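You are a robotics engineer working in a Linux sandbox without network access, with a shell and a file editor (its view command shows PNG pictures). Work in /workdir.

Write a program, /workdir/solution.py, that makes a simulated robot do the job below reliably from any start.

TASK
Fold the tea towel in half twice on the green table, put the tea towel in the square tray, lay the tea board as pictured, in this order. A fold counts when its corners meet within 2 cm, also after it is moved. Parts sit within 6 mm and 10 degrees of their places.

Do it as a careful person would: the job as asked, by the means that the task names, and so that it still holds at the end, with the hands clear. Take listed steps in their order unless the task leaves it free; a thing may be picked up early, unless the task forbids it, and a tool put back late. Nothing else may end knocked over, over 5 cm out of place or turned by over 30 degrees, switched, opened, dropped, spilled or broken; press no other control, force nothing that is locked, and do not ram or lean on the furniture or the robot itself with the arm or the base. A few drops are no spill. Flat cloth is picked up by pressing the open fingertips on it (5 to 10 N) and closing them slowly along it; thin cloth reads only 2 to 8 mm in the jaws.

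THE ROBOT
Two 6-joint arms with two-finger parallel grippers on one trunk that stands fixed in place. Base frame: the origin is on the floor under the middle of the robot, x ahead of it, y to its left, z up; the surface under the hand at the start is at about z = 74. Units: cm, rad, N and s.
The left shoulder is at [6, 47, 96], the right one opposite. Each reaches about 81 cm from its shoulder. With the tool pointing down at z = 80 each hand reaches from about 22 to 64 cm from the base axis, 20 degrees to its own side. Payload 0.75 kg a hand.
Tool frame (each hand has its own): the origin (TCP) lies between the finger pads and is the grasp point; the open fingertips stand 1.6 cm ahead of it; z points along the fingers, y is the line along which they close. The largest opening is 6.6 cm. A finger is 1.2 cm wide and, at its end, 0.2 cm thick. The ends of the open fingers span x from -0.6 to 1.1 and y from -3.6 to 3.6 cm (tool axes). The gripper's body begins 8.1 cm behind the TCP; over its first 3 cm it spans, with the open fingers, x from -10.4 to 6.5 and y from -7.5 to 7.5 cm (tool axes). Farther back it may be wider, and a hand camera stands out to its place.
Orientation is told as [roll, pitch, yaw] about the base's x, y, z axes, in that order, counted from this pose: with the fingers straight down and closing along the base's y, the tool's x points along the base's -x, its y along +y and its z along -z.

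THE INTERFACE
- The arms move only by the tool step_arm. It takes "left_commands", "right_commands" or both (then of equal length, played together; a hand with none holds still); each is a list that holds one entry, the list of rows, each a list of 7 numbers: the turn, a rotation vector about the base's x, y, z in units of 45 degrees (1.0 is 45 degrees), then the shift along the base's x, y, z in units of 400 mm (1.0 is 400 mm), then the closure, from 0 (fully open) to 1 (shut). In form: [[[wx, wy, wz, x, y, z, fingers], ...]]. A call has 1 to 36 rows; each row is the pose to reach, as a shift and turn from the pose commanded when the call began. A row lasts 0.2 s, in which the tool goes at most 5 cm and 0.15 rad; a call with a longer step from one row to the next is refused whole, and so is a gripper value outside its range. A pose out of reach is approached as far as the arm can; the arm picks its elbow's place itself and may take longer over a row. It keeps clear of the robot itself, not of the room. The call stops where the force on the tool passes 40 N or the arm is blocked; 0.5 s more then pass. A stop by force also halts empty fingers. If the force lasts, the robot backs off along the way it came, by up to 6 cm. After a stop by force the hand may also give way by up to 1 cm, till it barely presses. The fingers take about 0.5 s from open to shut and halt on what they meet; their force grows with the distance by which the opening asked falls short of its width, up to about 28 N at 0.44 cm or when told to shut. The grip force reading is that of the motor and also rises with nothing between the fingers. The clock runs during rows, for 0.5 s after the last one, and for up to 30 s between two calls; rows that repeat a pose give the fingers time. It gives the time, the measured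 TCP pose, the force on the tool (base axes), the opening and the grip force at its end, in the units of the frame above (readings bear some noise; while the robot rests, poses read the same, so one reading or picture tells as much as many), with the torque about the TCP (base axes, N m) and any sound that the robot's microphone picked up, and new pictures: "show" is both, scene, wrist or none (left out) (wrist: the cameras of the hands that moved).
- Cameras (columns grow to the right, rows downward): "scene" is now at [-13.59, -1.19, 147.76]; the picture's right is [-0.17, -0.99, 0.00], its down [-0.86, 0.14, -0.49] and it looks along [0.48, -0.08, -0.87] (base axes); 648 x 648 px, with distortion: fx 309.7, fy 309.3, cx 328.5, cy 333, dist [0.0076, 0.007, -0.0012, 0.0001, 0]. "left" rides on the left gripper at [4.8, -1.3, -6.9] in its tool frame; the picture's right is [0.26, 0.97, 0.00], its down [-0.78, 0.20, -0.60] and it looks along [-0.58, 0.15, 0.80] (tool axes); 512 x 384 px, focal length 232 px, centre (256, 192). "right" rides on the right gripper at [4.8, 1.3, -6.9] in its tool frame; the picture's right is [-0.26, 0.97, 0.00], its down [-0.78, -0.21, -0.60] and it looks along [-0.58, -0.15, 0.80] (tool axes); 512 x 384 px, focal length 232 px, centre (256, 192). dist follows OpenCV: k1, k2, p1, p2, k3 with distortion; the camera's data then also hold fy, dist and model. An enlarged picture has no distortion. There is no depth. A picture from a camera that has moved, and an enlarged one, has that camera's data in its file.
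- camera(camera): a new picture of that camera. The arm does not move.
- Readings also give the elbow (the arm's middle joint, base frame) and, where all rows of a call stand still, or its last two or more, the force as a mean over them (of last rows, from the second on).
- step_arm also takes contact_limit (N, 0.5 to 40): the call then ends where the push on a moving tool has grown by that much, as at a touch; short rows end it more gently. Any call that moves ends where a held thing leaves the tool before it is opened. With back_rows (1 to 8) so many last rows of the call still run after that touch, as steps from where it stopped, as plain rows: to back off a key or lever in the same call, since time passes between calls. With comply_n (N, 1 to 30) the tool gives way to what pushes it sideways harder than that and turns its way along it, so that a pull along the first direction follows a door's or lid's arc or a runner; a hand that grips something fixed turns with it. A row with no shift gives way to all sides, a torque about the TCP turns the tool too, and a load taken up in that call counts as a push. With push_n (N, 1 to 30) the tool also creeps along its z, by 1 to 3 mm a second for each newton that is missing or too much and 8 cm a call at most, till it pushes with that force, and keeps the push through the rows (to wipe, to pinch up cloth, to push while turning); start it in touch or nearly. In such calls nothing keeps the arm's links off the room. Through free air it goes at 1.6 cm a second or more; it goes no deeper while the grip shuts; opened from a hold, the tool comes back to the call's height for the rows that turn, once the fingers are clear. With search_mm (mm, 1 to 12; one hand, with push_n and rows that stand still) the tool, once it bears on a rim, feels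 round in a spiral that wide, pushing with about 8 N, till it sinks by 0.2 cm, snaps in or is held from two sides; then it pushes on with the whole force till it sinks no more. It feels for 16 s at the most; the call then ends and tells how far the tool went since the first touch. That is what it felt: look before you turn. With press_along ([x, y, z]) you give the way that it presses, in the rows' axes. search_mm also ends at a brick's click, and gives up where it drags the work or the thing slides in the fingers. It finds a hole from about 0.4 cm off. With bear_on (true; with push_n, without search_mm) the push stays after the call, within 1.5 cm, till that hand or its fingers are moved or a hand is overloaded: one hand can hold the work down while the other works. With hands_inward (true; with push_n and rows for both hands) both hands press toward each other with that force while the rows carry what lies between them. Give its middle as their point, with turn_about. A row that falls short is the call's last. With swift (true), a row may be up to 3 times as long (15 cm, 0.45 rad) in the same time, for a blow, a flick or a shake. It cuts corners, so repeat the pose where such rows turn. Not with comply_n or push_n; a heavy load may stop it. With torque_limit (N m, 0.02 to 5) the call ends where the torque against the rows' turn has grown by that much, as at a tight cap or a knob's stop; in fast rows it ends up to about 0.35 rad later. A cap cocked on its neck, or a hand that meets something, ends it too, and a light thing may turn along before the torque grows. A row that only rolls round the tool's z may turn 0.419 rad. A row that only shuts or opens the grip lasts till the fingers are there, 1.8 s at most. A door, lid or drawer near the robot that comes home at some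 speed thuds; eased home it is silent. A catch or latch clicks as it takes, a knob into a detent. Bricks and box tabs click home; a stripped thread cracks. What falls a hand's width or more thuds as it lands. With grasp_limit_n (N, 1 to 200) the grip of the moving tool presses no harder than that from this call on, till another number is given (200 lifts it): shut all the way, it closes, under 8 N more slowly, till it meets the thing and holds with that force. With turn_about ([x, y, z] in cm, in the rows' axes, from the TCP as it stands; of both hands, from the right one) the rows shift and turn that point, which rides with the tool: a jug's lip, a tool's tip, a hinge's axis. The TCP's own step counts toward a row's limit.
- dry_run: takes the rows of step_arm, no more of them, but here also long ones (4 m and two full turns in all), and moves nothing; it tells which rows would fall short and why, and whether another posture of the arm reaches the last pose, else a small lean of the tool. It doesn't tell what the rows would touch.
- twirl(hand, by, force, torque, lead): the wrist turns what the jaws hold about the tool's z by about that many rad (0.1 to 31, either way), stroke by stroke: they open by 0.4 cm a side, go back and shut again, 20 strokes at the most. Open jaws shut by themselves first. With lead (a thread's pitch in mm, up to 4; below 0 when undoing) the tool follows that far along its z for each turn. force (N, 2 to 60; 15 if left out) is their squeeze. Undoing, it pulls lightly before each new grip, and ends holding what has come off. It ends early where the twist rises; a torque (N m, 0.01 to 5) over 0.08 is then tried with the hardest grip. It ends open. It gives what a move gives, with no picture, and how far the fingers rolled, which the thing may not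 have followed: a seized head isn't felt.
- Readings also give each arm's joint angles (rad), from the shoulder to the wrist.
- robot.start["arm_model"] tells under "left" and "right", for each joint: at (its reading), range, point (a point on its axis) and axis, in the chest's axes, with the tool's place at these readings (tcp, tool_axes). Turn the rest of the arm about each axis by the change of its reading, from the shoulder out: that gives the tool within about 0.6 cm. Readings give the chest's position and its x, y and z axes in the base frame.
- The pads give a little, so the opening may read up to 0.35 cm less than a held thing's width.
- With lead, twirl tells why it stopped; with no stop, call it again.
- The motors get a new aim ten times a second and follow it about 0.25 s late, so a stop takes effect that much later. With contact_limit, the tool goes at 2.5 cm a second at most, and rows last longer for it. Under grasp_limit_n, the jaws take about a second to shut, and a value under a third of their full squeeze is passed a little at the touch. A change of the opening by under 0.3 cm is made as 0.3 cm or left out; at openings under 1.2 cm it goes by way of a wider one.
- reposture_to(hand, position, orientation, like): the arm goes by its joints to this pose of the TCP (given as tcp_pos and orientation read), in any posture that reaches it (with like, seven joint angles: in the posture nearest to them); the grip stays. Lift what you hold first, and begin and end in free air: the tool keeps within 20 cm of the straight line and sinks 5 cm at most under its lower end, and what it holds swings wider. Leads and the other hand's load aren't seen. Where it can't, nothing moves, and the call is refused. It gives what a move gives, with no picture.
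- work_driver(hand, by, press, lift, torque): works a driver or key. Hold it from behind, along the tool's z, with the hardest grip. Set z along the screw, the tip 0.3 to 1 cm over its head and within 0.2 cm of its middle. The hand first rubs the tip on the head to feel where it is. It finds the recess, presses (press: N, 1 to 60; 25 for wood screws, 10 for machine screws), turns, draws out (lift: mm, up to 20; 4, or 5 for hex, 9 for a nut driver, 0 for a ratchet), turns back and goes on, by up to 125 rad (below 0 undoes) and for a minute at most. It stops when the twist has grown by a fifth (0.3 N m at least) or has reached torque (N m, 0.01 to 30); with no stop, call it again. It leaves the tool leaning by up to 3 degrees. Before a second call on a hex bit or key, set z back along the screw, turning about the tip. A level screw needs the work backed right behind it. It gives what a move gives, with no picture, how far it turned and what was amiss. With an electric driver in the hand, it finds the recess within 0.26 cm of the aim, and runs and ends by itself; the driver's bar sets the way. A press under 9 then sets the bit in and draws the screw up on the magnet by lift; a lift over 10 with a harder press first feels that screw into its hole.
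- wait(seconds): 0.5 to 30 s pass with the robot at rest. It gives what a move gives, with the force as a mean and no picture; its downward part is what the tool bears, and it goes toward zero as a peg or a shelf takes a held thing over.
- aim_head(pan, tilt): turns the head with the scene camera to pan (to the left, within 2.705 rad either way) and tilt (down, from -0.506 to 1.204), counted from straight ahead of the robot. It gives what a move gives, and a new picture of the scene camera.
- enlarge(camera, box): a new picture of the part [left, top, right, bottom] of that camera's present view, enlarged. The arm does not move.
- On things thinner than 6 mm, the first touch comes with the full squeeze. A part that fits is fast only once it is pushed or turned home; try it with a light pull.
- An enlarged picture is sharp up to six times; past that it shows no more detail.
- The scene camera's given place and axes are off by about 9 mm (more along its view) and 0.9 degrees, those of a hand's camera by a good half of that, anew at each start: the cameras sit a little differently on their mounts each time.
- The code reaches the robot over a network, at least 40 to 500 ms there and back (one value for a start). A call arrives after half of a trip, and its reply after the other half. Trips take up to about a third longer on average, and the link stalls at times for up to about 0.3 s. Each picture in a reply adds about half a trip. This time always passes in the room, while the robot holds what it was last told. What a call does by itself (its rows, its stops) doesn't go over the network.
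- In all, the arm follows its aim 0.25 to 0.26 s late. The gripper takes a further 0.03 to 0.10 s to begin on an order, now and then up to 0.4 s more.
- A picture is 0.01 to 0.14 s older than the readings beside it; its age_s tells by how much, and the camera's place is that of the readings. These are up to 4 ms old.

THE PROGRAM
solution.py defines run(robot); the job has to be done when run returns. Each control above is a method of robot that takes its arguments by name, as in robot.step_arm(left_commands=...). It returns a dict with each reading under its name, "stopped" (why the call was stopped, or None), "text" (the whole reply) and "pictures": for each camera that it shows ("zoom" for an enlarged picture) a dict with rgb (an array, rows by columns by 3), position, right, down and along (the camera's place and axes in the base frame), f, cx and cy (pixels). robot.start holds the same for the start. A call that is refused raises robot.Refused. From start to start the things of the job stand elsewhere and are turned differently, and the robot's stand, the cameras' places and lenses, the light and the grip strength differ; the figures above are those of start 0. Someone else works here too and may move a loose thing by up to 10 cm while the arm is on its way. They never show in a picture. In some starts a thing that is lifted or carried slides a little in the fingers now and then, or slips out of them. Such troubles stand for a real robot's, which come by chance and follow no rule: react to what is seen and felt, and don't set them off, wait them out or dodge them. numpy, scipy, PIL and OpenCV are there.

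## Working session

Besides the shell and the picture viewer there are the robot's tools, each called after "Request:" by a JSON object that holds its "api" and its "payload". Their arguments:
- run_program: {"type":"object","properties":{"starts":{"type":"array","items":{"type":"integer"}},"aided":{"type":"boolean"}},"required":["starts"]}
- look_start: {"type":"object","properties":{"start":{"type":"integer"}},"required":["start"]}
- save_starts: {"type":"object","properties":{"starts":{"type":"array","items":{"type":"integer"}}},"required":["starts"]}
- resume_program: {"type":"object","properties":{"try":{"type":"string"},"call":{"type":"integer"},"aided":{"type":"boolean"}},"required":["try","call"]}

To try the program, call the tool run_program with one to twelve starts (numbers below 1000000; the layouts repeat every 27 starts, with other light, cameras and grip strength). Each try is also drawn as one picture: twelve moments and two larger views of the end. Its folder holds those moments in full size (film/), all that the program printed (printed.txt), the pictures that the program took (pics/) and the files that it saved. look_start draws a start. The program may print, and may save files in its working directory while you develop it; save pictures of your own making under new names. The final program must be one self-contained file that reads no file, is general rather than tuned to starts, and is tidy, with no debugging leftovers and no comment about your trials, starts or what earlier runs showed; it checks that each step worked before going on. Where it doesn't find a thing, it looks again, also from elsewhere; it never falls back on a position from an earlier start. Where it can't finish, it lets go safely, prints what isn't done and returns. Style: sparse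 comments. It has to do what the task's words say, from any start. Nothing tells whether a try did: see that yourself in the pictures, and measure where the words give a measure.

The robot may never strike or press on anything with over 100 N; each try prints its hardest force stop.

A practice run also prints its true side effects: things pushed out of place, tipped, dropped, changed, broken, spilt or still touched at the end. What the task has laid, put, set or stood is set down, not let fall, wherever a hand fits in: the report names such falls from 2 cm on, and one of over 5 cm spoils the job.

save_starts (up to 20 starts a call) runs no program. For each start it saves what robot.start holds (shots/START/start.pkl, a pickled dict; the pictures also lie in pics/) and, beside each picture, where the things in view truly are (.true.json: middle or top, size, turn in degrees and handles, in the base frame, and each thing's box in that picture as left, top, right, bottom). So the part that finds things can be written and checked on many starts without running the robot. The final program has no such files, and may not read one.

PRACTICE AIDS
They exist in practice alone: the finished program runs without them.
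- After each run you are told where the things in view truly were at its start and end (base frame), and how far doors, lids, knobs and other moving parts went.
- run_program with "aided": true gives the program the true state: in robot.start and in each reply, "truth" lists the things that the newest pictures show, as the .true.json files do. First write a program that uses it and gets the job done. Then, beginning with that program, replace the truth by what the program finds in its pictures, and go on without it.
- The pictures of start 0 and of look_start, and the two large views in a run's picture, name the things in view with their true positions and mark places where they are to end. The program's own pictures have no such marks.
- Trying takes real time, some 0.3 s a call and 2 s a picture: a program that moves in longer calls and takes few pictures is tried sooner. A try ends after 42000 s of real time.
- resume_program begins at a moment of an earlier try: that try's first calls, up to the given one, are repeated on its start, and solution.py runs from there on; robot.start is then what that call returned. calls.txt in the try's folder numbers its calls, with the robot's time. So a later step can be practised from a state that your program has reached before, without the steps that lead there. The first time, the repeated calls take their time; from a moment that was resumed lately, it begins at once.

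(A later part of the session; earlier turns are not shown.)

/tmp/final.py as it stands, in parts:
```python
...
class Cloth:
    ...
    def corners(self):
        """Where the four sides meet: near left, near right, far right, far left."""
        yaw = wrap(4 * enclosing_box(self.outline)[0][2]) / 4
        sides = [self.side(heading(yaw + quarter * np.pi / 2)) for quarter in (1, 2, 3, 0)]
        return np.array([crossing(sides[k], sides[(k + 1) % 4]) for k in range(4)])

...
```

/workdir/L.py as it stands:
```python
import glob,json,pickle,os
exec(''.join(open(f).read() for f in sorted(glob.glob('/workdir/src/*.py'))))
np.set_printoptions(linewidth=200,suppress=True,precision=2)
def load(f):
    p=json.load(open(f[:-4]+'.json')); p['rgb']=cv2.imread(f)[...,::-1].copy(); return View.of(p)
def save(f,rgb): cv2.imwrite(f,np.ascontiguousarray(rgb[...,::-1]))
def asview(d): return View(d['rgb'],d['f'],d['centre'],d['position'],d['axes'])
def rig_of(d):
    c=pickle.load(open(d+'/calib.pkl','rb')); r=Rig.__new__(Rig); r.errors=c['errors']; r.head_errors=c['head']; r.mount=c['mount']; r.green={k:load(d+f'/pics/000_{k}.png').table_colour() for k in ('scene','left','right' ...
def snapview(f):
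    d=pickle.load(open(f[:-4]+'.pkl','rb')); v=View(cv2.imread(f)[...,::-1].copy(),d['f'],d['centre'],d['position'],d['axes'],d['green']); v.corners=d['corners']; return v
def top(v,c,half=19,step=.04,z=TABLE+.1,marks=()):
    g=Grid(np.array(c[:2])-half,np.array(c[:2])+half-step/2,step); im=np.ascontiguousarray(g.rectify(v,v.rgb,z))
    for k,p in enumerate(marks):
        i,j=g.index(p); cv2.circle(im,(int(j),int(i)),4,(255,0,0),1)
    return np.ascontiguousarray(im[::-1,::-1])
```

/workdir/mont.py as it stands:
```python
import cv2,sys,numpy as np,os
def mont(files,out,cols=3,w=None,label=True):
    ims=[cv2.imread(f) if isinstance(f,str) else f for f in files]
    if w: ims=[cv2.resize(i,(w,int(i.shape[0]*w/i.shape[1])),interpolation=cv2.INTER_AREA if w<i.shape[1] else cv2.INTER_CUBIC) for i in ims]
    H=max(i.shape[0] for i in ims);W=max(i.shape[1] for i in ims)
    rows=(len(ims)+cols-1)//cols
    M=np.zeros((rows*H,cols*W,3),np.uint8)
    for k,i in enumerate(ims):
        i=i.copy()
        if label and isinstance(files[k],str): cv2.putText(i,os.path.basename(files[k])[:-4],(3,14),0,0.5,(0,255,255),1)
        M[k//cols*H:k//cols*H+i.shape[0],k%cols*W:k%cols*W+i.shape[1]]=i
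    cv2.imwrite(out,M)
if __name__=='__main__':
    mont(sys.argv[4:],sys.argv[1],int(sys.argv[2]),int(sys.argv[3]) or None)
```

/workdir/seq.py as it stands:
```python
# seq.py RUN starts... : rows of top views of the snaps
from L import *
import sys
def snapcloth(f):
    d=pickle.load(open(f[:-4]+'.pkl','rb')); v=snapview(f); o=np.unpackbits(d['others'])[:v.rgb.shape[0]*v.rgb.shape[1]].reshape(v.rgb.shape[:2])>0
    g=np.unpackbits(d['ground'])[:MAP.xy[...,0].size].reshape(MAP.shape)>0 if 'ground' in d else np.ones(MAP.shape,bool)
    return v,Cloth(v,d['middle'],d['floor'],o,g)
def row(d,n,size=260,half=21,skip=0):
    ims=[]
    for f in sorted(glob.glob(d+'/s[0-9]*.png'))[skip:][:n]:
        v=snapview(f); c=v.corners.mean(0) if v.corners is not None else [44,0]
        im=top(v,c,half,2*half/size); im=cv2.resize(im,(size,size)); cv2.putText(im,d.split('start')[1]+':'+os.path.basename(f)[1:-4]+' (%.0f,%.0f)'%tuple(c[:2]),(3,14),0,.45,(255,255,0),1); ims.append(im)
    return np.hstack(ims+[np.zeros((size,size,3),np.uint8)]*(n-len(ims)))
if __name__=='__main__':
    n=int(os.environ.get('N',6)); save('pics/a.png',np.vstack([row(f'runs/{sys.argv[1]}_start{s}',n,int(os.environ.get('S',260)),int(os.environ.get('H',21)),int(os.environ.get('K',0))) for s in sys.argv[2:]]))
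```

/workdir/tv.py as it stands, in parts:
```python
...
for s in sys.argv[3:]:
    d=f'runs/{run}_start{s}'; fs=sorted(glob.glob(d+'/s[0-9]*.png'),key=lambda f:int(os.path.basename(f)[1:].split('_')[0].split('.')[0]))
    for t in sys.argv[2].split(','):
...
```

View /workdir/pics/a.png

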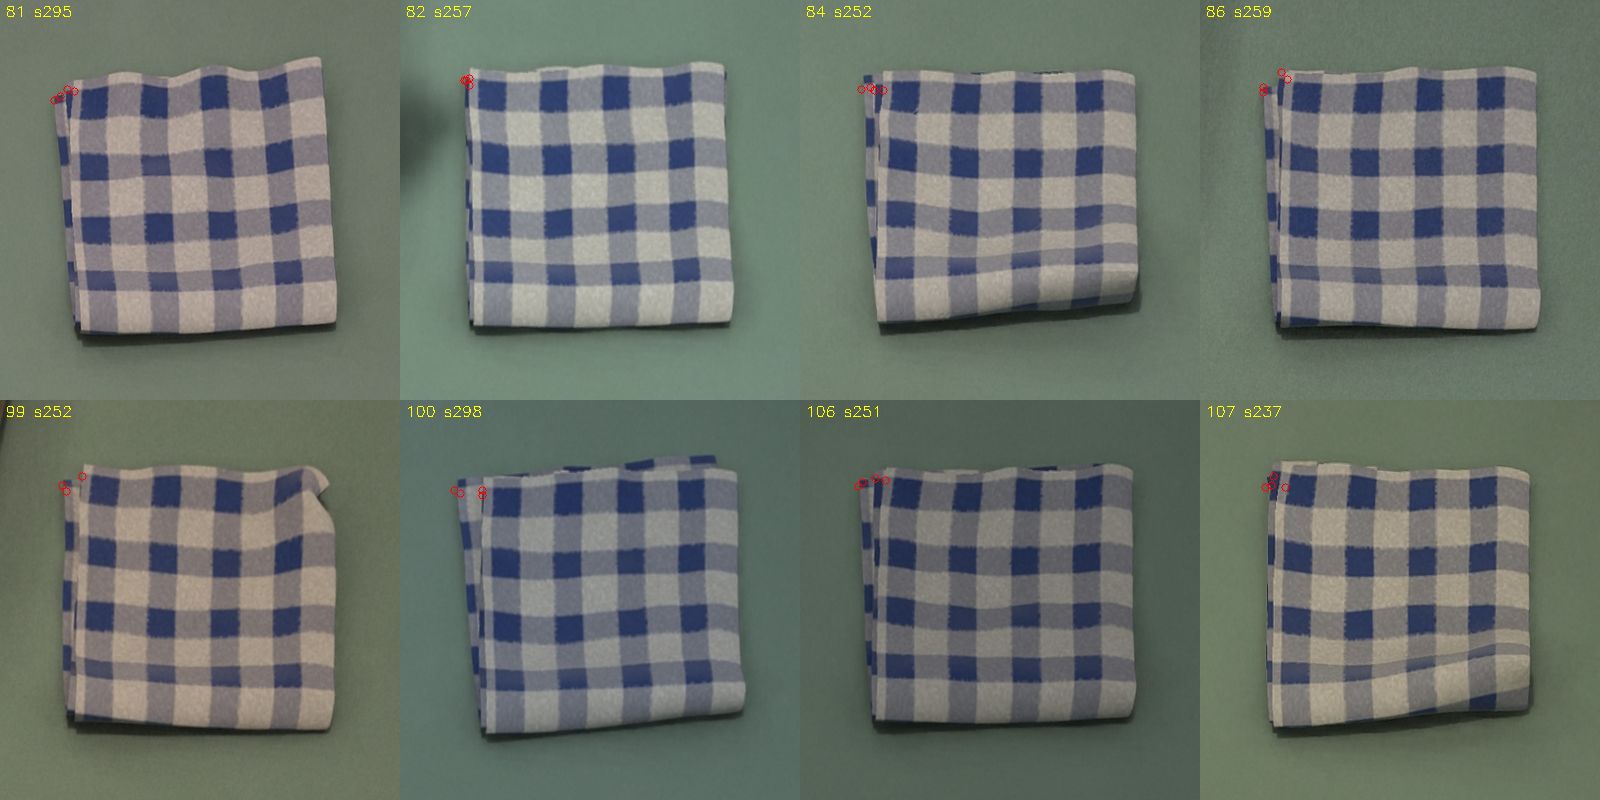

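```bash
cd /workdir && for s in 101 105 98 104; do echo "== $s"; grep -vE "observe|in_hand| take | carry |set_aside|judge|FINAL|STATE|recheck|adjust" runs/080_start$s/log.txt | awk '/>>> (fold2|enough)/{exit} {print}' | sed -E 's/\[\[/ /; s/\]\]/ /; s/, 0\.[0-9]\]//g' | cut -c1-170 | grep -vE "^ +(press|@ (rise|in|took|aim|land))|SNAP [a-z]" | tail -42; done
```

```text
== 101
#157-157 t=315.5 rt=1206 lies_flat  1.20 -> False
#157-157 t=315.5 rt=1206 lies_flat  1.55 -> False
   plan 28.5 (-1, np.False_)
#162 t=333.6 pinch True [('left', array([45.11, -6.13]), -63, 36, 'tip-aim', array([ 0.58, -0.01,  0.35]), 0.21), ('right', array([ 50.8 , -19.87]), 120, 22, 'tip-aim', a
#164-166 t=342.4 rt=1371 stretch  -> 15.92
#167-171 t=360.2 rt=1478 unpinch [-3. -0.] -> None
#176 t=361.6 rt=1494 SNAP  58.2, 8.0, [33.9, 2.0, [38.0, -21.9, [62.4, -19.4, 0.1  top 76.9
   area 0.82
#177-177 t=366.8 rt=1497 lies_flat  1.30 -> False
   slide [('left', array([35.9 ,  0.83]), np.float64(0.21), array([-0.37,  2.24])), ('right', array([ 39.67, -22.23]), np.float64(0.0), array([ 0.37, -2.24]))]
#177-184 t=382.2 rt=1562 smooth  {} -> True
#189 t=383.5 rt=1578 SNAP  58.4, 8.1, [33.1, 3.8, [36.8, -22.8, [62.5, -19.4, 0.1  top 75.6
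   area 0.88
#190-190 t=388.4 rt=1581 lies_flat  1.30 -> False
   slide [('right', array([ 60.78, -18.01]), np.float64(0.38), array([3.59, 0.61]))]
#190-197 t=405.8 rt=1641 smooth  {frozenset({0, 1}): np.float64(1.9482072583950973)} -> True
#202 t=407.1 rt=1658 SNAP  58.8, 9.0, [32.7, 1.6, [39.1, -25.4, [66.0, -18.6, 0.1  top 75.2
   area 0.97
#203-203 t=412.1 rt=1662 lies_flat  1.30 -> True
#203-203 t=412.1 rt=1662 lies_flat  1.65 -> True
>>> flat after 6 t 412.1
#203-203 t=412.1 rt=1662 square_up  -> False
   before [27.1, 27.7, 27.7, 28.5, 38.9, 39.6]
   halving right 4.544290134512243 (array([45.2, -4.6,  0. ]), 'right', 0.4, 0.2)
#208 t=429.0 pinch True [('left', array([46.45,  3.11]), -77, 12, 'tip-aim', array([-0.05, -0.18,  0.18]), 0.23), ('right', array([ 52.64, -20.51]), -77, 0, 'tip-aim', ar
#203-214 t=449.2 rt=1862 fold_once  -> None
LAYERS [0, 1, 2, 3]
#219 t=450.5 rt=1878 SNAP  30.2, 1.4, [32.2, -0.9, [59.0, 0.9, [58.5, 2.2, 0.2  top 76.1
   area 0.50
   @ stage 1 A(32.2,-0.9,z0.1) T(30.2,1.4,z0.2) U(58.5,2.2,z0.2) B(59.0,0.9,z0.6) [-0.1 14.1 -0.  14.3] 0.8 0.5 ev 0.71 corners  30.6, 1.9], [31.6, -12.2], [60.0, -12.0],
>>> fold1 stage 1 3.0 T-A [-2.   2.3] U-B [-0.5  1.3]
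   turning 2.3  30.5, 1.6], [31.9, -12.4], [60.1, -11.9], [59.1, 2.2  [('l', 0.73, 0.75, 0.75, np.float64(-1.55), np.float64(-1.59), [0.0, 0.0, 0.1), ('r', 0.73, 0.75, 0.
   turning 1.3  30.9, 4.0], [30.9, -10.2], [59.4, -10.2], [59.4, 4.0  [('l', 0.73, 0.75, 0.75, np.float64(-1.57), np.float64(-1.61), [0.0, 0.0, 0.0), ('r', 0.73, 0.75, 0.
   jaws [0.27]
   jaws [0.21]
   jaws [0.25]
#220-255 t=516.5 rt=2341 take_end {'left': Page(gather=Grip(xy=array([44.84,  0.01]), yaw=np.f -> {'left': array([33.01, -0.57]), 'right': array([34.05, -9.96
#256 t=516.5 rt=2348 SNAP  31.0, 0.4, 1.2], [32.5, -1.0, [58.7, 1.1, [58.3, 2.3, 0.4  top 76.8
#220-263 t=538.6 rt=2472 fold_again  4 -> None
#268 t=539.8 rt=2486 SNAP  59.2, 1.3, [57.9, -1.3, 1.5], [58.7, 1.3, [58.4, 2.3, 0.4  top 76.9
   area 0.26
   @ stage 2 A(57.9,-1.3,z1.5) T(59.2,1.3,z0.9) U(58.4,2.3,z0.4) B(58.7,1.3,z0.5) [ 0.5  0.8  1.5 -1.4] 0.7 0.8 ev 0.19 corners  46.8, [46.5, -14.1], [61.5, -13.0], [59.5
== 105
#152-152 t=229.0 rt=583 lies_flat  1.00 -> False
#152-152 t=229.0 rt=583 lies_flat  1.35 -> False
   plan 23.1 (1, np.False_)
#167 t=260.9 pinch True [('left', array([49.41, -5.  ]), 307, 36, 'tip-aim', array([-0.07,  0.19,  0.18]), 0.17), ('right', array([ 48.51, -16.53]), 69, 36, 'tip-aim', ar
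#169-175 t=273.8 rt=893 stretch  -> 20.33
#176-180 t=289.5 rt=1006 unpinch [3. 0.] -> None
#185 t=290.6 rt=1017 SNAP  33.1, -3.4, [38.6, -31.3, [59.8, -28.5, [56.5, -1.6, 0.1  top 76.1
   area 0.78
#186-186 t=293.8 rt=1019 lies_flat  1.10 -> False
   slide [('left', array([35.24, -4.98]), np.float64(0.63), array([-3.99, -0.19])), ('right', array([54.32, -4.07]), np.float64(0.52), array([3.99, 0.19]))]
#186-193 t=309.2 rt=1079 smooth  {} -> True
#198 t=310.4 rt=1090 SNAP  29.8, -3.6, [37.4, -30.9, [60.3, -27.9, [57.5, 0.6, 0.1  top 75.8
   area 0.90
#199-199 t=313.6 rt=1093 lies_flat  1.10 -> False
   slide [('right', array([ 58.79, -26.51]), np.float64(0.21), array([5.96, 0.73]))]
#199-206 t=328.4 rt=1139 smooth  {frozenset({0, 3}): np.float64(5.383257167330804)} -> True
#211 t=329.4 rt=1150 SNAP  31.6, -5.1, [38.8, -32.2, [66.0, -26.4, [57.9, 0.9, 0.1  top 75.0
   area 0.97
#212-212 t=332.8 rt=1153 lies_flat  1.10 -> True
#212-212 t=332.8 rt=1153 lies_flat  1.45 -> True
>>> flat after 4 t 332.8
#212-212 t=332.8 rt=1153 square_up  -> False
   before [27.0, 27.8, 28.0, 28.5, 38.2, 40.5]
   halving right 6.635494207552579 (array([ 44.25, -12.45,  -0.25]), 'right', 0.15, 0.2)
#217 t=347.5 pinch True [('left', array([46.32, -4.41]), -75, 30, 'tip-aim', array([ 0.13, -0.29,  0.2 ]), 0.23), ('right', array([ 52.88, -27.55]), -75, 0, 'tip-aim', ar
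#212-223 t=366.0 rt=1347 fold_once  -> None
LAYERS [3, 0, 1, 2]
#228 t=367.0 rt=1359 SNAP  31.1, -4.4, [58.7, -12.2, [59.8, -9.8, [32.2, -3.2, 0.1  top 75.8
   area 0.52
   @ stage 1 A(31.1,-4.4,z0.1) T(32.2,-3.2,z0.1) U(59.8,-9.8,z0.1) B(58.7,-12.2,z0.1) [ 0.1 14.5  0.2 15.3] 1.0 1.0 ev 0.40 corners  32.0, -2.5], [28.9, -16.5], [56.7, -2
>>> fold1 stage 1 2.6 T-A [1.1 1.2] U-B [1.1 2.4]
   turning inf  31.9, -2.8], [28.8, -16.7], [57.1, -23.8], [60.5, -9.8  None
   turning 2.8  27.0, -2.3], [27.0, -16.6], [55.5, -16.6], [55.5, -2.3  [('l', 0.73, 0.75, 0.75, np.float64(-1.57), np.float64(-1.61), [0.0, 0.8, 0.0), ('r', 0.73, 0.75, 
   slide [('left', array([34.55, -9.08]), np.float64(0.38), array([-4.05,  1.31])), ('right', array([ 51.98, -14.47]), np.float64(0.21), array([-3.26,  5.64]))]
#229-236 t=387.2 rt=1441 shift   31.92  -2.84]
 [ 28.85 -16.72]
 [ 57.1  -23.77]
 [ 60.45  -9.8   [41.25 -9.45] -> True
#229-236 t=387.2 rt=1441 fold_again  4 -> None
#241 t=388.2 rt=1451 SNAP  26.4, -3.3, [54.9, -5.6, [55.6, -3.2, [27.3, -1.6, 0.1  top 76.0
   area 0.52
   @ stage 1 A(26.4,-3.3,z0.1) T(27.3,-1.6,z0.1) U(55.6,-3.2,z0.1) B(54.9,-5.6,z0.1) [ 0.4 14.3  0.1 15.3] 1.1 0.9 ev 0.43 corners  26.9, -1.4], [26.5, -16.0], [55.0, -17
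== 98
   plan 34.2 (1, np.True_)
#213 t=344.7 pinch True [('left', array([53.9 ,  4.51]), 286, 30, 'tip-aim', array([-0.02, -0.05,  0.19]), 0.21), ('right', array([ 50.39, -15.94]), 83, 12, 'tip-aim', ar
#216-220 t=365.8 rt=1444 unpinch [3. 0.] -> None
#225 t=366.8 rt=1454 SNAP  34.8, 8.8, [34.5, -19.8, [54.7, -21.1, [55.2, 6.6, 1.3  top 76.3
   area 0.81
#226-226 t=369.9 rt=1457 lies_flat  1.20 -> False
   slide [('left', array([ 34.57, -18.24]), np.float64(0.73), array([-4.87,  0.23])), ('right', array([ 53.31, -19.14]), np.float64(0.0), array([ 4.87, -0.23]))]
#226-233 t=386.5 rt=1526 smooth  {} -> True
#238 t=387.5 rt=1538 SNAP  34.5, 8.9, [28.9, -18.7, [53.8, -22.9, [55.3, 4.8, 1.3  top 75.5
   area 0.89
#239-239 t=390.9 rt=1542 lies_flat  1.20 -> False
   slide [('left', array([54.42,  2.92]), np.float64(0.52), array([ 3.32, -0.68])), ('right', array([34.25,  7.07]), np.float64(0.38), array([-3.32,  0.68]))]
#239-246 t=406.9 rt=1608 smooth  {frozenset({1, 2}): np.float64(7.142005165433304)} -> True
#251 t=407.9 rt=1619 SNAP  30.4, 9.4, [28.9, -18.9, [52.7, -21.2, [52.6, 6.4, 1.3  top 75.6
   area 0.87
#252-252 t=411.1 rt=1622 lies_flat  1.20 -> False
   slide [('left', array([ 29.35, -17.63]), np.float64(0.84), array([-3.21,  0.23])), ('right', array([ 51.36, -19.23]), np.float64(0.0), array([ 3.21, -0.23]))]
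#252-259 t=427.0 rt=1691 smooth  {frozenset({1, 2}): np.float64(7.142005165433304), frozenset -> True
#264 t=428.0 rt=1704 SNAP  30.3, 9.8, [25.9, -18.1, [50.8, -22.0, [52.2, 5.7, 1.3  top 75.5
   area 0.90
#265-265 t=431.3 rt=1707 lies_flat  1.20 -> False
   slide [('left', array([51.27,  3.52]), np.float64(0.38), array([ 3.02, -0.61])), ('right', array([30.08,  7.81]), np.float64(0.21), array([-3.02,  0.61]))]
#265-272 t=447.4 rt=1789 smooth  {frozenset({1, 2}): np.float64(3.845901368262144), frozenset -> True
#277 t=448.4 rt=1800 SNAP  28.1, 10.3, [26.2, -17.8, [49.9, -21.2, [51.6, 6.5, 1.3  top 75.5
   area 0.90
#278-278 t=451.6 rt=1802 lies_flat  1.20 -> False
#278-278 t=451.6 rt=1802 smooth  {frozenset({1, 2}): np.float64(3.845901368262144), frozenset -> False
   slide [('left', array([52.24,  5.82]), np.float64(0.38), array([2.55, 2.12])), ('right', array([34.58, -8.89]), np.float64(0.21), array([0., 0.]))]
#278-285 t=465.6 rt=1855 rub  3 -> True
#290 t=466.6 rt=1867 SNAP  30.6, 11.3, [26.9, -16.8, [51.4, -19.1, [53.6, 8.2, 0.9  top 75.2
   area 0.91
#291-291 t=469.7 rt=1870 lies_flat  1.20 -> False
   slide [('left', array([53.54,  6.18]), np.float64(0.38), array([ 2.28, -0.33])), ('right', array([30.37,  9.51]), np.float64(0.38), array([-2.28,  0.33]))]
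#291-298 t=485.4 rt=1940 smooth  {frozenset({1, 2}): np.float64(3.845901368262144), frozenset -> True
#303 t=486.4 rt=1956 SNAP  30.8, 11.7, [27.1, -16.5, [51.4, -19.1, [54.2, 7.9, 1.0  top 75.3
   area 0.91
#304-304 t=489.9 rt=1960 lies_flat  1.20 -> False
   slide [('right', array([ 50.06, -17.08]), np.float64(0.0), array([ 4.23, -0.37]))]
#304-311 t=504.4 rt=2025 smooth  {frozenset({1, 2}): np.float64(3.845901368262144), frozenset -> True
#316 t=505.4 rt=2041 SNAP  31.3, 9.8, [30.2, -18.7, [55.2, -19.4, [54.9, 8.3, 0.9  top 75.1
   area 0.93
#317-317 t=508.6 rt=2045 lies_flat  1.55 -> False
== 104
#137-139 t=276.2 rt=977 stretch  -> 19.78
#140-144 t=293.5 rt=1082 unpinch [-3. -0.] -> None
#149 t=294.8 rt=1095 SNAP  28.2, -6.8, [30.6, -34.4, [51.9, -32.8, [50.1, -9.1, 0.4  top 76.5
   area 0.78
#150-150 t=299.7 rt=1098 lies_flat  1.20 -> False
   slide [('left', array([29.64, -8.57]), np.float64(0.21), array([-2.82,  0.11])), ('right', array([50.77, -9.37]), np.float64(0.21), array([ 2.82, -0.11]))]
#150-157 t=316.1 rt=1162 smooth  {} -> True
#162 t=317.4 rt=1176 SNAP  25.9, -6.8, [29.9, -34.7, [53.3, -32.4, [51.6, -9.0, 0.2  top 76.6
   area 0.89
#163-163 t=322.3 rt=1180 lies_flat  1.20 -> False
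   slide [('right', array([ 53.27, -30.67]), np.float64(0.0), array([5.18, 0.51]))]
#163-170 t=337.9 rt=1258 smooth  {frozenset({0, 3}): np.float64(3.0509635491260596)} -> True
#175 t=339.4 rt=1274 SNAP  27.9, -9.6, [34.4, -37.0, [60.1, -31.4, [53.1, -8.6, 0.3  top 75.7
   area 0.91
#176-176 t=344.3 rt=1278 lies_flat  1.20 -> False
   slide [('right', array([ 58.82, -29.64]), np.float64(0.21), array([3.88, 0.91]))]
#176-183 t=360.3 rt=1349 smooth  {frozenset({0, 3}): np.float64(3.0509635491260596), frozense -> True
#188 t=361.5 rt=1364 SNAP  29.9, -11.8, [39.3, -37.2, 1.5], [64.3, -30.2, [54.7, -8.4, 0.3  top 75.8
   area 0.89
#189-189 t=366.5 rt=1367 lies_flat  1.20 -> False
   slide [('right', array([ 62.91, -28.49]), np.float64(0.38), array([ 1.42, -3.74]))]
#189-196 t=383.0 rt=1421 smooth  {frozenset({0, 3}): np.float64(3.0509635491260596), frozense -> True
#201 t=384.2 rt=1434 SNAP  33.3, -11.5, [39.6, -37.2, 1.6], [65.7, -33.6, [58.6, -11.0, 0.2  top 75.7
   area 0.89
#202-202 t=389.1 rt=1437 lies_flat  1.20 -> False
#202-202 t=389.1 rt=1438 smooth  {frozenset({0, 3}): np.float64(3.0509635491260596), frozense -> False
#202-202 t=389.1 rt=1438 rub  1 -> False
#202-202 t=389.1 rt=1438 rub  3 -> False
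#202-202 t=389.1 rt=1438 comb  -> True
#207 t=390.7 rt=1453 SNAP  33.3, -11.5, [39.6, -37.2, 1.6], [65.7, -33.6, [58.6, -11.0, 0.2  top 75.7
   area 0.89
#208-208 t=395.7 rt=1456 lies_flat  1.20 -> False
   slide [('right', array([ 59.18, -11.06]), np.float64(0.52), array([-1.07,  4.08]))]
#208-215 t=412.5 rt=1529 smooth  {'comb': 0} -> True
#220 t=413.8 rt=1543 SNAP  32.7, -11.0, [40.4, -37.2, 1.4], [65.9, -31.4, [57.8, -7.0, 0.1  top 76.5
   area 0.96
#221-221 t=418.9 rt=1546 lies_flat  1.20 -> False
   slide [('right', array([ 42.14, -35.87]), np.float64(-0.52), array([-2.6 , -0.88]))]
#221-228 t=434.5 rt=1605 smooth  {'comb': 0, frozenset({2, 3}): np.float64(3.2191461718963623 -> True
#233 t=435.8 rt=1621 SNAP  32.4, -10.7, [38.2, -37.1, 2.0], [66.1, -32.7, [57.5, -7.9, 0.1  top 76.0
   area 0.99
#234-234 t=440.7 rt=1624 lies_flat  1.55 -> False
```

```bash
cd /workdir && cat > sv.py <<'EOF'
# sv.py RUN start:n,n,... ... : top views of numbered snaps with outline fit
from L import *
import sys
from mont import mont
from seq import snapcloth
run=sys.argv[1]; ims=[]; W=int(os.environ.get('W',330)); H=float(os.environ.get('H',22))
for a in sys.argv[2:]:
    s,ns=a.split(':'); d=f'runs/{run}_start{s}'
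    for n in ns.split(','):
        f=glob.glob(d+'/s%03d*.png'%int(n))[0]; v=snapview(f); c=pickle.load(open(f[:-4]+'.pkl','rb')).get('middle',v.corners.mean(0))
        im=cv2.resize(top(v,c,H,2*H/W,marks=v.corners),(W,W)); cv2.putText(im,s+' '+n+' (%.0f,%.0f)'%tuple(c[:2]),(5,16),0,.5,(255,255,0),1); ims.append(im[...,::-1].copy())
mont(ims,'pics/a.png',int(os.environ.get('C',4)))
EOF
W=420 python3 sv.py 080 101:202,219 105:211,228 98:225,264,290,316 104:162,175,201,233
```

```text
(no output)
```

View /workdir/pics/a.png

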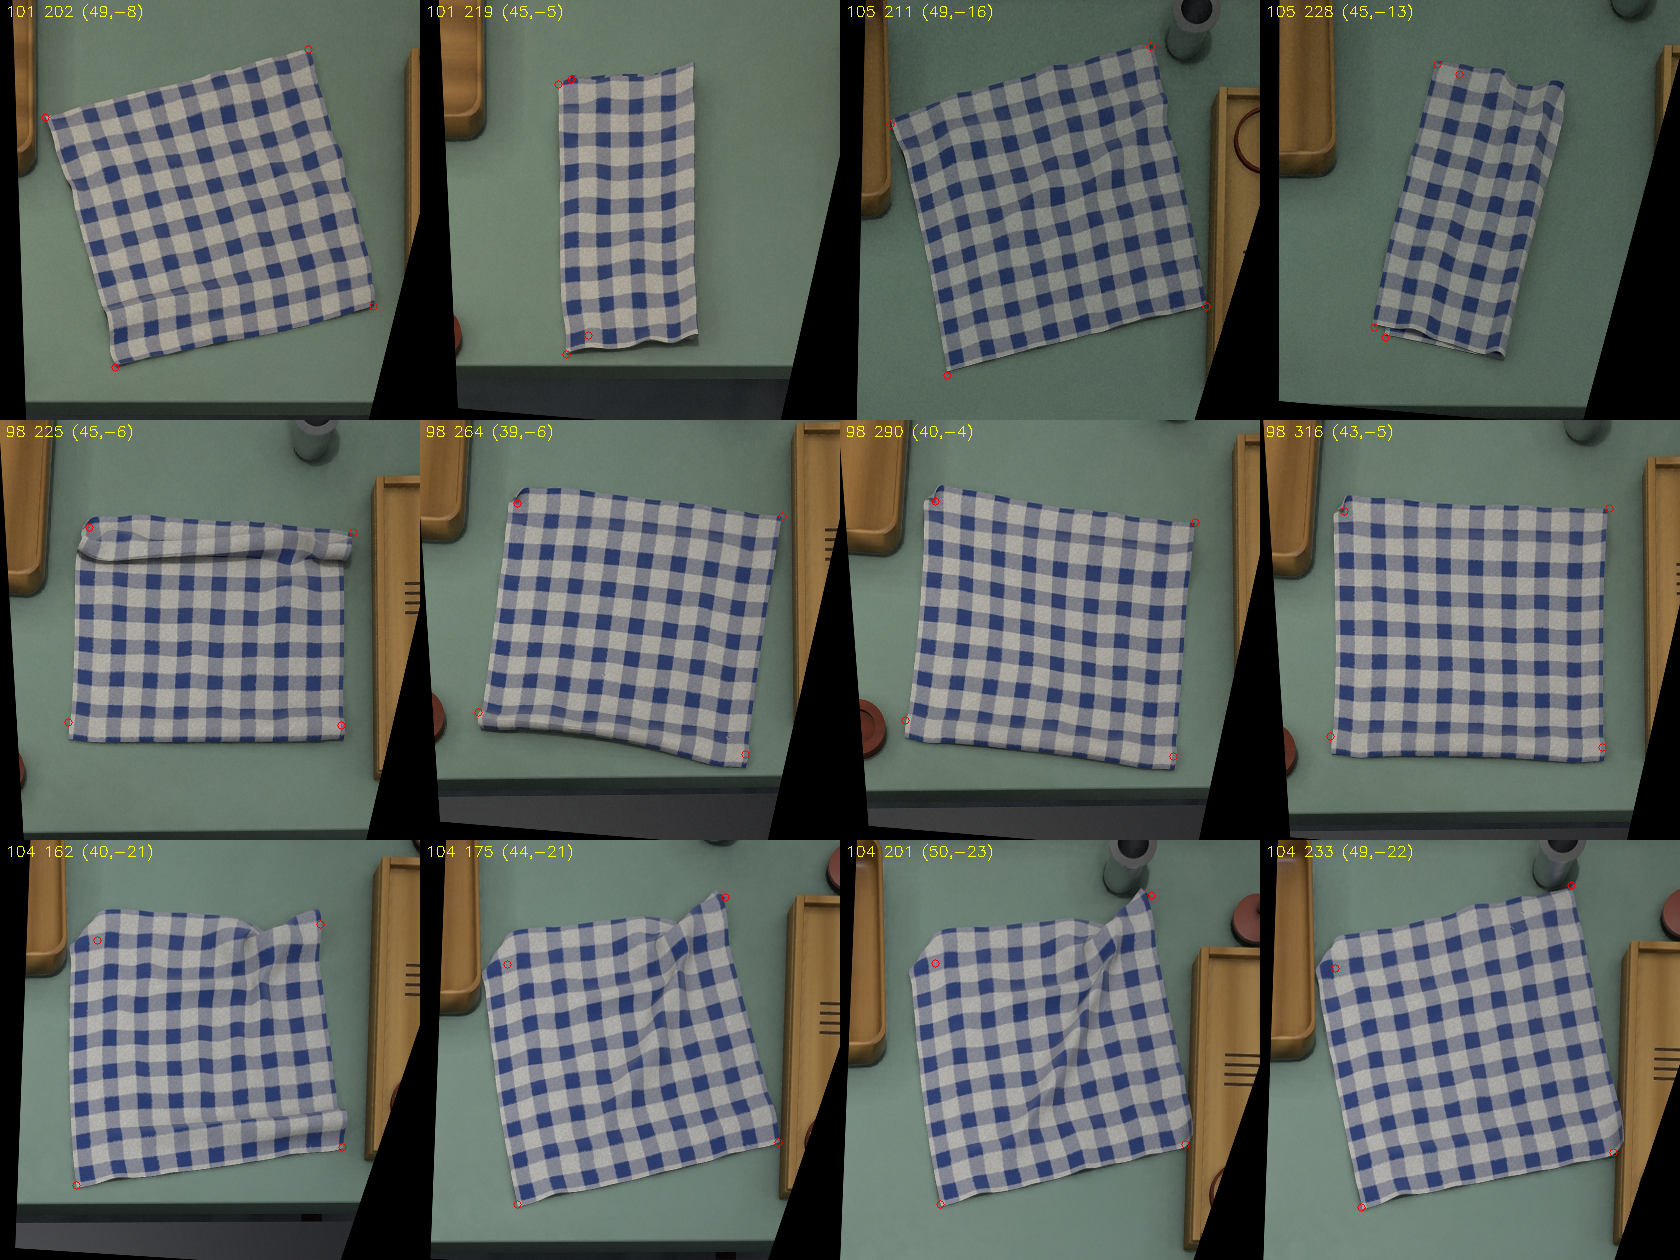

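```bash
cd /workdir && for f in runs/07[5-9]_*/log.txt runs/080_*/log.txt; do awk -v f=$(basename $(dirname $f)) '/before \[/{b=$0} /square_up/{q=$NF} /halving/{h=$3" "$4" "$5" "$6" "$7" "$8" "$9" "$10" "$11} /pinch/{p=$0} />>> fold1/{print f,b,"sq",q,$0,"|",substr(h,1,4),substr(h,index(h,"(")),""}' $f; done | sed -E 's/ +/ /g; s/>>> fold1//; s/array//; s/before//' | cut -c1-190
```

```text
075_start12 sq  right near T-A [0.4 0.8 0.1] far U-B [ 0.6 -0.1 0.1] top 1.4 | 2.84 (([41.7, -2.4]), 'right', 0.15, 0.6) 
075_start21 sq  right near T-A [1. 0.7 0.1] far U-B [1. 0.4 0. ] top 1.6 | 2.99 (([43.7, -3.2]), 'right', 0.4, 0.2) 
075_start30 sq  right near T-A [0.2 0.8 0.2] far U-B [ 0.5 -0.5 0.1] top 1.3 | 2.90 (([41.7, -2. ]), 'right', 0.15, 0.6) 
075_start39 sq  right near T-A [0.8 0.9 0.1] far U-B [ 0.9 -0.8 0.3] top 1.4 | 2.87 (([41.7, -2.4]), 'right', 0.15, 0.6) 
075_start41 sq  right near T-A [0.2 0.7 0.2] far U-B [-0.2 0.2 0.1] top 1.4 | 3.72 (([42.9, -2. ]), 'right', 0.15, 0.6) 
075_start48 sq  right near T-A [1.1 0.7 0. ] far U-B [1. 0.1 0. ] top 1.7 | 2.94 (([43.7, -3.2]), 'right', 0.4, 0.2) 
075_start57 sq  right near T-A [1.1 1.2 0. ] far U-B [1.1 0.3 0. ] top 1.7 | 2.94 (([41.7, -2. ]), 'right', 0.15, 0.6) 
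075_start68 sq  right near T-A [0.9 0.6 0.2] far U-B [0.8 0.3 0. ] top 1.5 | 3.55 (([42.9, -2. ]), 'right', 0.15, 0.6) 
075_start84 sq  right near T-A [0.3 0.8 0.3] far U-B [0.4 1.6 0.1] top 3.1 | 2.81 (([41.7, -2. ]), 'right', 0.15, 0.6) 
075_start95 sq  right near T-A [0.2 1. 0.3] far U-B [0.3 0.2 0.1] top 1.4 | 3.73 (([42.9, -2. ]), 'right', 0.15, 0.6) 
078_start31  [28.0, 28.2, 28.2, 28.4, 39.3, 40.5] sq True  stage 1 0.8 T-A [-0.4 -0.7] U-B [-0.5 0.4] | 23.1 (([39.7, 9.6]), 'left', 0.15, 0.2) 
078_start34  [27.4, 28.2, 28.2, 28.5, 38.8, 40.6] sq  stage 1 1.0 T-A [0.9 0.5] U-B [0.8 0.3] | 25.0 (([39.3, 0. ]), 'left', 0.15, 0.2) 
078_start37  [27.7, 27.8, 28.2, 28.2, 39.2, 40.0] sq  stage 0 2.6 T-A [ 0.1 -2.6] U-B [ 0. -0.2] | 14.0 (([43.3, -6. ]), 'right', 0.15, 0.6) 
078_start40  [27.9, 27.9, 28.2, 28.3, 39.1, 40.3] sq False  stage 1 0.7 T-A [-0.6 0.4] U-B [-0.6 0.4] | 5.42 (([41.7, -7.6]), 'right', 0.15, 0.2) 
078_start42  [27.4, 28.1, 28.1, 28.2, 39.1, 39.9] sq  stage 1 1.1 T-A [0.5 1. ] U-B [0.5 0.1] | 13.8 (([41.7, -2. ]), 'right', 0.15, 0.6) 
078_start45  [27.6, 27.7, 27.9, 28.1, 39.1, 39.6] sq True  stage 0 1.3 T-A [0.6 1.2] U-B [ 0.3 -0.2] | inf inf inf 
078_start46  [26.9, 27.2, 28.2, 28.4, 38.4, 39.9] sq True  stage 1 0.8 T-A [-0.3 0.7] U-B [ 0.2 -0.2] | 26.9 (([39.7, -1.2]), 'left', 0.15, 0.2) 
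078_start47  [27.8, 27.9, 27.9, 28.5, 39.6, 39.7] sq  stage 1 1.5 T-A [0.1 1.5] U-B [-0.5 0.3] | 13.9 (([46.1, -5.6]), 'right', 0.4, 0.2) 
078_start49  [27.7, 27.9, 28.3, 28.3, 39.0, 40.4] sq  stage 0 2.1 T-A [1.3 1.6] U-B [1.3 0.4] | 6.61 (([41.7, -6.4]), 'right', 0.15, 0.2) 
078_start66  [28.2, 28.4, 28.5, 28.6, 39.7, 40.6] sq True  stage 1 0.9 T-A [0. 0.9] U-B [ 0.1 -0.6] | 23.1 (([43.7, 1.6]), 'left', 0.4, 0.2) 
080_start100  [28.1, 28.2, 28.2, 28.4, 39.9, 40.0] sq True  stage 1 0.7 T-A [0.2 0.5] U-B [0.2 0.4] | 5.59 (([42.35, -8.1 , 0. ]), 'right', 0.15, 0.2) 
080_start101  [27.1, 27.7, 27.7, 28.5, 38.9, 39.6] sq False  stage 1 3.0 T-A [-2. 2.3] U-B [-0.5 1.3] | 4.54 (([45.2, -4.6, 0. ]), 'right', 0.4, 0.2) 
080_start105  [27.0, 27.8, 28.0, 28.5, 38.2, 40.5] sq False  stage 1 2.6 T-A [1.1 1.2] U-B [1.1 2.4] | 6.63 (([ 44.25, -12.45, -0.25]), 'right', 0.15, 0.2) 
080_start106  [28.0, 28.1, 28.1, 28.3, 39.3, 40.3] sq True  stage 1 0.6 T-A [-0.1 0.6] U-B [-0.4 0.2] | 5.30 (([41.25, -6.7 , 0. ]), 'right', 0.15, 0.2) 
080_start107  [27.7, 27.9, 27.9, 28.4, 38.6, 40.5] sq True  stage 1 0.8 T-A [-0.4 0.7] U-B [-0.2 0.4] | 2.91 (([41.7, -0.5, 0. ]), 'right', 0.15, 0.6) 
080_start81  [27.9, 28.3, 28.5, 28.6, 39.5, 40.6] sq True  stage 1 0.8 T-A [-0.3 0.7] U-B [-0.2 0.4] | 3.23 (([40.85, -1.55, 0. ]), 'right', 0.15, 0.2) 
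080_start82  [28.4, 28.4, 28.5, 28.7, 40.2, 40.4] sq True  stage 1 0.5 T-A [0.2 0.4] U-B [0.1 0.2] | 5.81 (([46. , -9.4 , -0.25]), 'right', 0.15, 0.6) 
080_start84  [28.1, 28.2, 28.4, 28.7, 39.7, 40.5] sq True  stage 1 0.7 T-A [-0.1 0.7] U-B [0.1 0.6] | 2.90 (([41.7, -0.5, 0. ]), 'right', 0.15, 0.6) 
080_start86  [28.3, 28.5, 28.6, 28.6, 40.1, 40.5] sq True  stage 1 1.1 T-A [0.7 0.9] U-B [ 0.2 -0.1] | 5.99 (([ 43.05, -10.3 , -0.25]), 'right', 0.15, 0.2) 
080_start99  [27.2, 28.0, 28.1, 28.5, 39.0, 40.1] sq False  stage 1 0.5 T-A [ 0.3 -0.1] U-B [0.4 0.2] | 6.42 (([ 44.1 , -10.15, -0.25]), 'right', 0.15, 0.2) 
```

```bash
cd /workdir && grep -n "^class \|^def \|    def " src/a_core.py | tr '\n' ' ' | cut -c1-2500; echo; sed -n '/^class Rig/,$p' src/a_core.py | head -150
```

```text
28:class Trouble(Exception): 34:def norm(v): 38:def unit(v): 42:def wrap(angle): 46:def heading(angle): 50:def angle_of(v): 54:def left_of(direction): 58:def at(xy, z): 63:def turn(vector): 67:def turn_vector(matrix): 71:def rx(a): 75:def ry(a): 79:def rz(a): 83:def tool(yaw, lean=0.0, toward=0.0): 88:def bearing(hand, point): 92:def lean_and_yaw(hand, position, axes): 102:def forward(hand, q): 110:def inverse(hand, position, axes): 127:def joint_errors(q, errors): 132:def true_pose(hand, position, axes, errors): 139:def nominal_pose(hand, position, axes, errors): 145:def friction(q): 150:def sag(q): 154:def within_limits(aims): 168:def strain(hand, position, axes, twist=1.0): 176:def lean_to_reach(hand, point, stretch=58.0): 187:class View: 190:    def __init__(self, rgb, f, centre, position, axes, green=None): 195:    def of(cls, picture): 200:    def placed(self, position, axes, green=None): 203:    def table_colour(self): 209:    def levels(self): 214:    def tones(self): 227:    def project(self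, points): 231:    def ray(self, pixels): 234:    def on_plane(self, pixels, z): 238:    def pixels_per_cm(self, points): 241:    def inside(self, pixels, margin=1): 245:def sample(image, pixels): 250:def disc(radius): 255:def grown(mask, radius): 259:def shrunk(mask, radius): 263:class Grid: 266:    def __init__(self, low, high, step): 272:    def rectify(self, view, image, z): 275:    def read(self, image, xy): 280:    def index(self, xy): 284:    def distance_to(self, mask): 287:    def outline(self, mask): 290:    def peak(self, image): 293:    def ring_mean(self, image, inner, outer): 302:class Rig: 305:    def __init__(self, robot): 318:    def read_pose(self, hand): 322:    def pose(self, hand): 325:    def position(self, hand): 328:    def axes(self, hand): 331:    def opening(self, hand): 334:    def true_camera(self, camera, view, errors=None): 345:    def calibrated(self, camera, view): 348:    def camera_now(self, camera): 355:    def aim_head(self, pan, tilt): 359:    def raw_look(self, camera, points, margin=0.0): 373:    def look(self, camera, points, margin=0.0): 376:    def raw_panorama(self): 391:    def joints(self, hand): 394:    def play(self, tracks, **options): 414:    def send(self, aims, options): 428:    def move(self, goals, speed=4.2, spin=0.125, rows=1, **options): 453:    def go(self, hand, position=None, axes=None, opening=None, **options): 456:    def park(self, hands=HANDS): 

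class Rig:
    """The robot in true coordinates: readings and commands pass through the calibration."""

    def __init__(self, robot):
        self.robot, self.reading = robot, robot.start
        self.errors = {hand: ARM_USUAL for hand in HANDS}
        self.head_errors = np.zeros(6)
        self.closure = {hand: 0.0 for hand in HANDS}
        self.aim = {hand: self.joints(hand) - sag(self.joints(hand)) for hand in HANDS}
        self.lens = {name: View.of(picture) for name, picture in robot.start["pictures"].items()}
        self.green = {name: view.table_colour() for name, view in self.lens.items()}
        self.mount = {}
        for hand in HANDS:
            position, axes = self.read_pose(hand)
            self.mount[hand] = (axes.T @ (self.lens[hand].position - position), axes.T @ self.lens[hand].axes)

    def read_pose(self, hand):
        axes = Rotation.from_euler("xyz", self.reading[hand + "_orientation"]).as_matrix() @ FINGERS_DOWN
        return np.array(self.reading[hand + "_tcp_pos"]), axes

    def pose(self, hand):
        return true_pose(hand, *self.read_pose(hand), self.errors[hand])

    def position(self, hand):
        return self.pose(hand)[0]

    def axes(self, hand):
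        return self.pose(hand)[1]

    def opening(self, hand):
        return self.reading[hand + "_opening"]

    def true_camera(self, camera, view, errors=None):
        """Where a camera really is, given the place that came with its picture."""
        if camera == "scene":
            errors = self.head_errors if errors is None else errors
            return view.position + errors[3:], turn(errors[:3]) @ view.axes
        errors = self.errors[camera] if errors is None else errors
        offset, turned = self.mount[camera]
        axes = view.axes @ turned.T
        position, axes = true_pose(camera, view.position - axes @ offset, axes, errors)
        return position + axes @ (offset + errors[9:12]), axes @ turned @ turn(errors[6:9])

    def calibrated(self, camera, view):
        return view.placed(*self.true_camera(camera, view), self.green[camera])

    def camera_now(self, camera):
        lens = self.lens[camera]
        if camera != "scene":
            position, axes = self.read_pose(camera)
            lens = lens.placed(position + axes @ self.mount[camera][0], axes @ self.mount[camera][1])
        return self.calibrated(camera, lens)

    def aim_head(self, pan, tilt):
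        self.reading = self.robot.aim_head(pan=pan, tilt=tilt)
        self.lens["scene"] = View.of(self.reading["pictures"]["scene"])

    def raw_look(self, camera, points, margin=0.0):
        """A picture enlarged on some points, with a margin in cm round them."""
        lens = self.camera_now(camera)
        size = np.array(lens.rgb.shape[1::-1])
        points = np.reshape(points, (-1, 3))
        pixels, pad = lens.project(points), margin * lens.pixels_per_cm(points)[:, None]
        low, high = (pixels - pad).min(0), (pixels + pad).max(0)
        box = size * np.clip(np.max((high - low) / size), 1 / 6, 1)
        if box[0] > 0.9 * size[0] and camera != "scene":
            return View.of(self.robot.camera(camera=camera)["pictures"][camera])
        corner = np.clip((low + high - box) / 2, 0, size - box)
        reply = self.robot.enlarge(camera=camera, box=[int(v) for v in (*corner, *(corner + box))])
        return View.of(reply["pictures"]["zoom"])

    def look(self, camera, points, margin=0.0):
        return self.calibrated(camera, self.raw_look(camera, points, margin))

    def raw_panorama(self):
        """The whole work area as one sharp picture of the scene camera."""
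        tiles = [self.raw_look("scene", at([[21, y + 19], [21, y - 19], [96, y]], TABLE), 2) for y in (-44, -6, 32)]
        f = max(tile.f for tile in tiles)
        lows = [-tile.centre * f / tile.f for tile in tiles]
        highs = [low + np.array(tile.rgb.shape[1::-1]) * f / tile.f for low, tile in zip(lows, tiles)]
        origin = np.min(lows, 0)
        size = tuple((np.max(highs, 0) - origin).astype(int).tolist())
        canvas = np.zeros((size[1], size[0], 3), np.uint8)
        for tile, low in zip(tiles, lows):
            affine = np.c_[np.eye(2) * f / tile.f, low - origin]
            covered = cv2.warpAffine(np.full(tile.rgb.shape[:2], 255, np.uint8), affine, size) == 255
            canvas[covered] = cv2.warpAffine(tile.rgb, affine, size)[covered]
        return View(canvas, f, -origin, tiles[0].position, tiles[0].axes)

    def joints(self, hand):
        return inverse(hand, *self.read_pose(hand))

    def play(self, tracks, **options):
        """Run rows of true (position, axes, closure) for one or both hands; tells why it stopped."""
        before = {hand: self.joints(hand) for hand in tracks}
        aims, ends = {}, {}
        for hand, rows in tracks.items():
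            q = before[hand]
            slack = np.clip(q - sag(q) - self.aim[hand], -friction(q), friction(q))
            aims[hand] = [(*forward(hand, q - slack - sag(q)), self.closure[hand])]
            for position, axes, closure in rows:
                last, q = q, inverse(hand, *nominal_pose(hand, position, axes, self.errors[hand]))
                slack = np.clip(slack - 8 * wrap(q - last), -friction(q), friction(q))
                aims[hand].append((*forward(hand, q - slack - sag(q)), closure))
            ends[hand] = q, slack
        stopped = self.send(within_limits(aims), options)
        for hand in tracks:
            q, (end, slack) = self.joints(hand), ends[hand]
            slid = (np.abs(q - before[hand]) > 0.004) & (np.abs(slack) >= friction(end)) | ("push_n" in options)
            self.aim[hand] = q - sag(q) - np.clip(slack + ~slid * (q - end), -friction(q), friction(q))
        return stopped

    def send(self, aims, options):
        for first in range(0, len(next(iter(aims.values()))) - 1, 36):
            commands = {}
            for hand, rows in aims.items():
                (position, axes, _), *rows = rows[first:first + 37]
                commands[hand + "_commands"] = [[
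                    [*(turn_vector(a @ axes.T) / (np.pi / 4)).tolist(), *((p - position) / 40).tolist(),
                     float(np.clip(closure, 0, 1))] for p, a, closure in rows]]
                self.closure[hand] = rows[-1][2]
            self.reading = self.robot.step_arm(**commands, **options)
            if self.reading["stopped"]:
                return self.reading["stopped"]
        return None

    def move(self, goals, speed=4.2, spin=0.125, rows=1, **options):
        """Go through waypoints (position, axes, opening) in straight lines; None keeps a value."""
        state = {}
        for hand in goals:
            position, axes = self.pose(hand)
            state[hand] = np.r_[position, lean_and_yaw(hand, position, axes), self.closure[hand]]
        tracks = {hand: [] for hand in goals}
        for waypoints in zip(*goals.values()):
            ends = {}
            for hand, (position, axes, opening) in zip(goals, waypoints):
                end = ends[hand] = state[hand].copy()
                if position is not None:
                    end[:3] = position
                if axes is not None:
                    end[3:6] = lean_and_yaw(hand, end[:3], axes)
                if opening is not None:
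                    end[6] = 1 - opening / JAW
            count = int(np.ceil(max(rows, *(max(norm((ends[h] - state[h])[:3]) / speed,
                                                norm((ends[h] - state[h])[3:6]) / spin) for h in goals))))
            for hand in goals:
                for s in np.linspace(state[hand], ends[hand], count + 1)[1:]:
                    tracks[hand].append((s[:3], turn([s[3], s[4], 0]) @ tool(s[5]), s[6]))
            state = ends
        return self.play(tracks, **options)
```

```bash
cd /workdir && for s in 99 81 101; do grep -n "SNAP tland" runs/080_start$s/log.txt | cut -c1-40; ls runs/080_start$s/st*.pkl | tail -3; done; sed -n '286,300p' runs/080_start99/calls.txt | cut -c1-200; sed -n '330,340p' runs/080_start99/calls.txt | cut -c1-250
```

```text
157:#294 t=519.9 rt=2391 SNAP tland [[65
runs/080_start99/st253.pkl
runs/080_start99/st267.pkl
runs/080_start99/st304.pkl
154:#318 t=573.8 rt=2747 SNAP tland [[61
runs/080_start81/st243.pkl
runs/080_start81/st296.pkl
runs/080_start81/st328.pkl
143:#296 t=597.8 rt=2935 SNAP tland [[69
runs/080_start101/st220.pkl
runs/080_start101/st269.pkl
runs/080_start101/st306.pkl
286 501.2 s enlarge
287 503.1 s step_arm
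288 505.5 s step_arm
289 505.7 s enlarge
290 506.1 s enlarge
291 510.8 s step_arm
292 515.8 s step_arm
293 519.9 s step_arm
294 520.2 s enlarge
295 522.0 s step_arm
296 523.7 s step_arm
297 524.8 s step_arm
298 527.9 s step_arm
299 529.1 s step_arm
300 529.4 s enlarge
330 574.5 s step_arm
331 579.9 s step_arm
332 580.1 s enlarge
333 581.6 s step_arm
334 582.8 s step_arm
335 584.0 s step_arm
336 585.1 s step_arm
337 586.1 s step_arm
338 587.3 s step_arm
339 589.3 s step_arm
340 589.5 s enlarge
```

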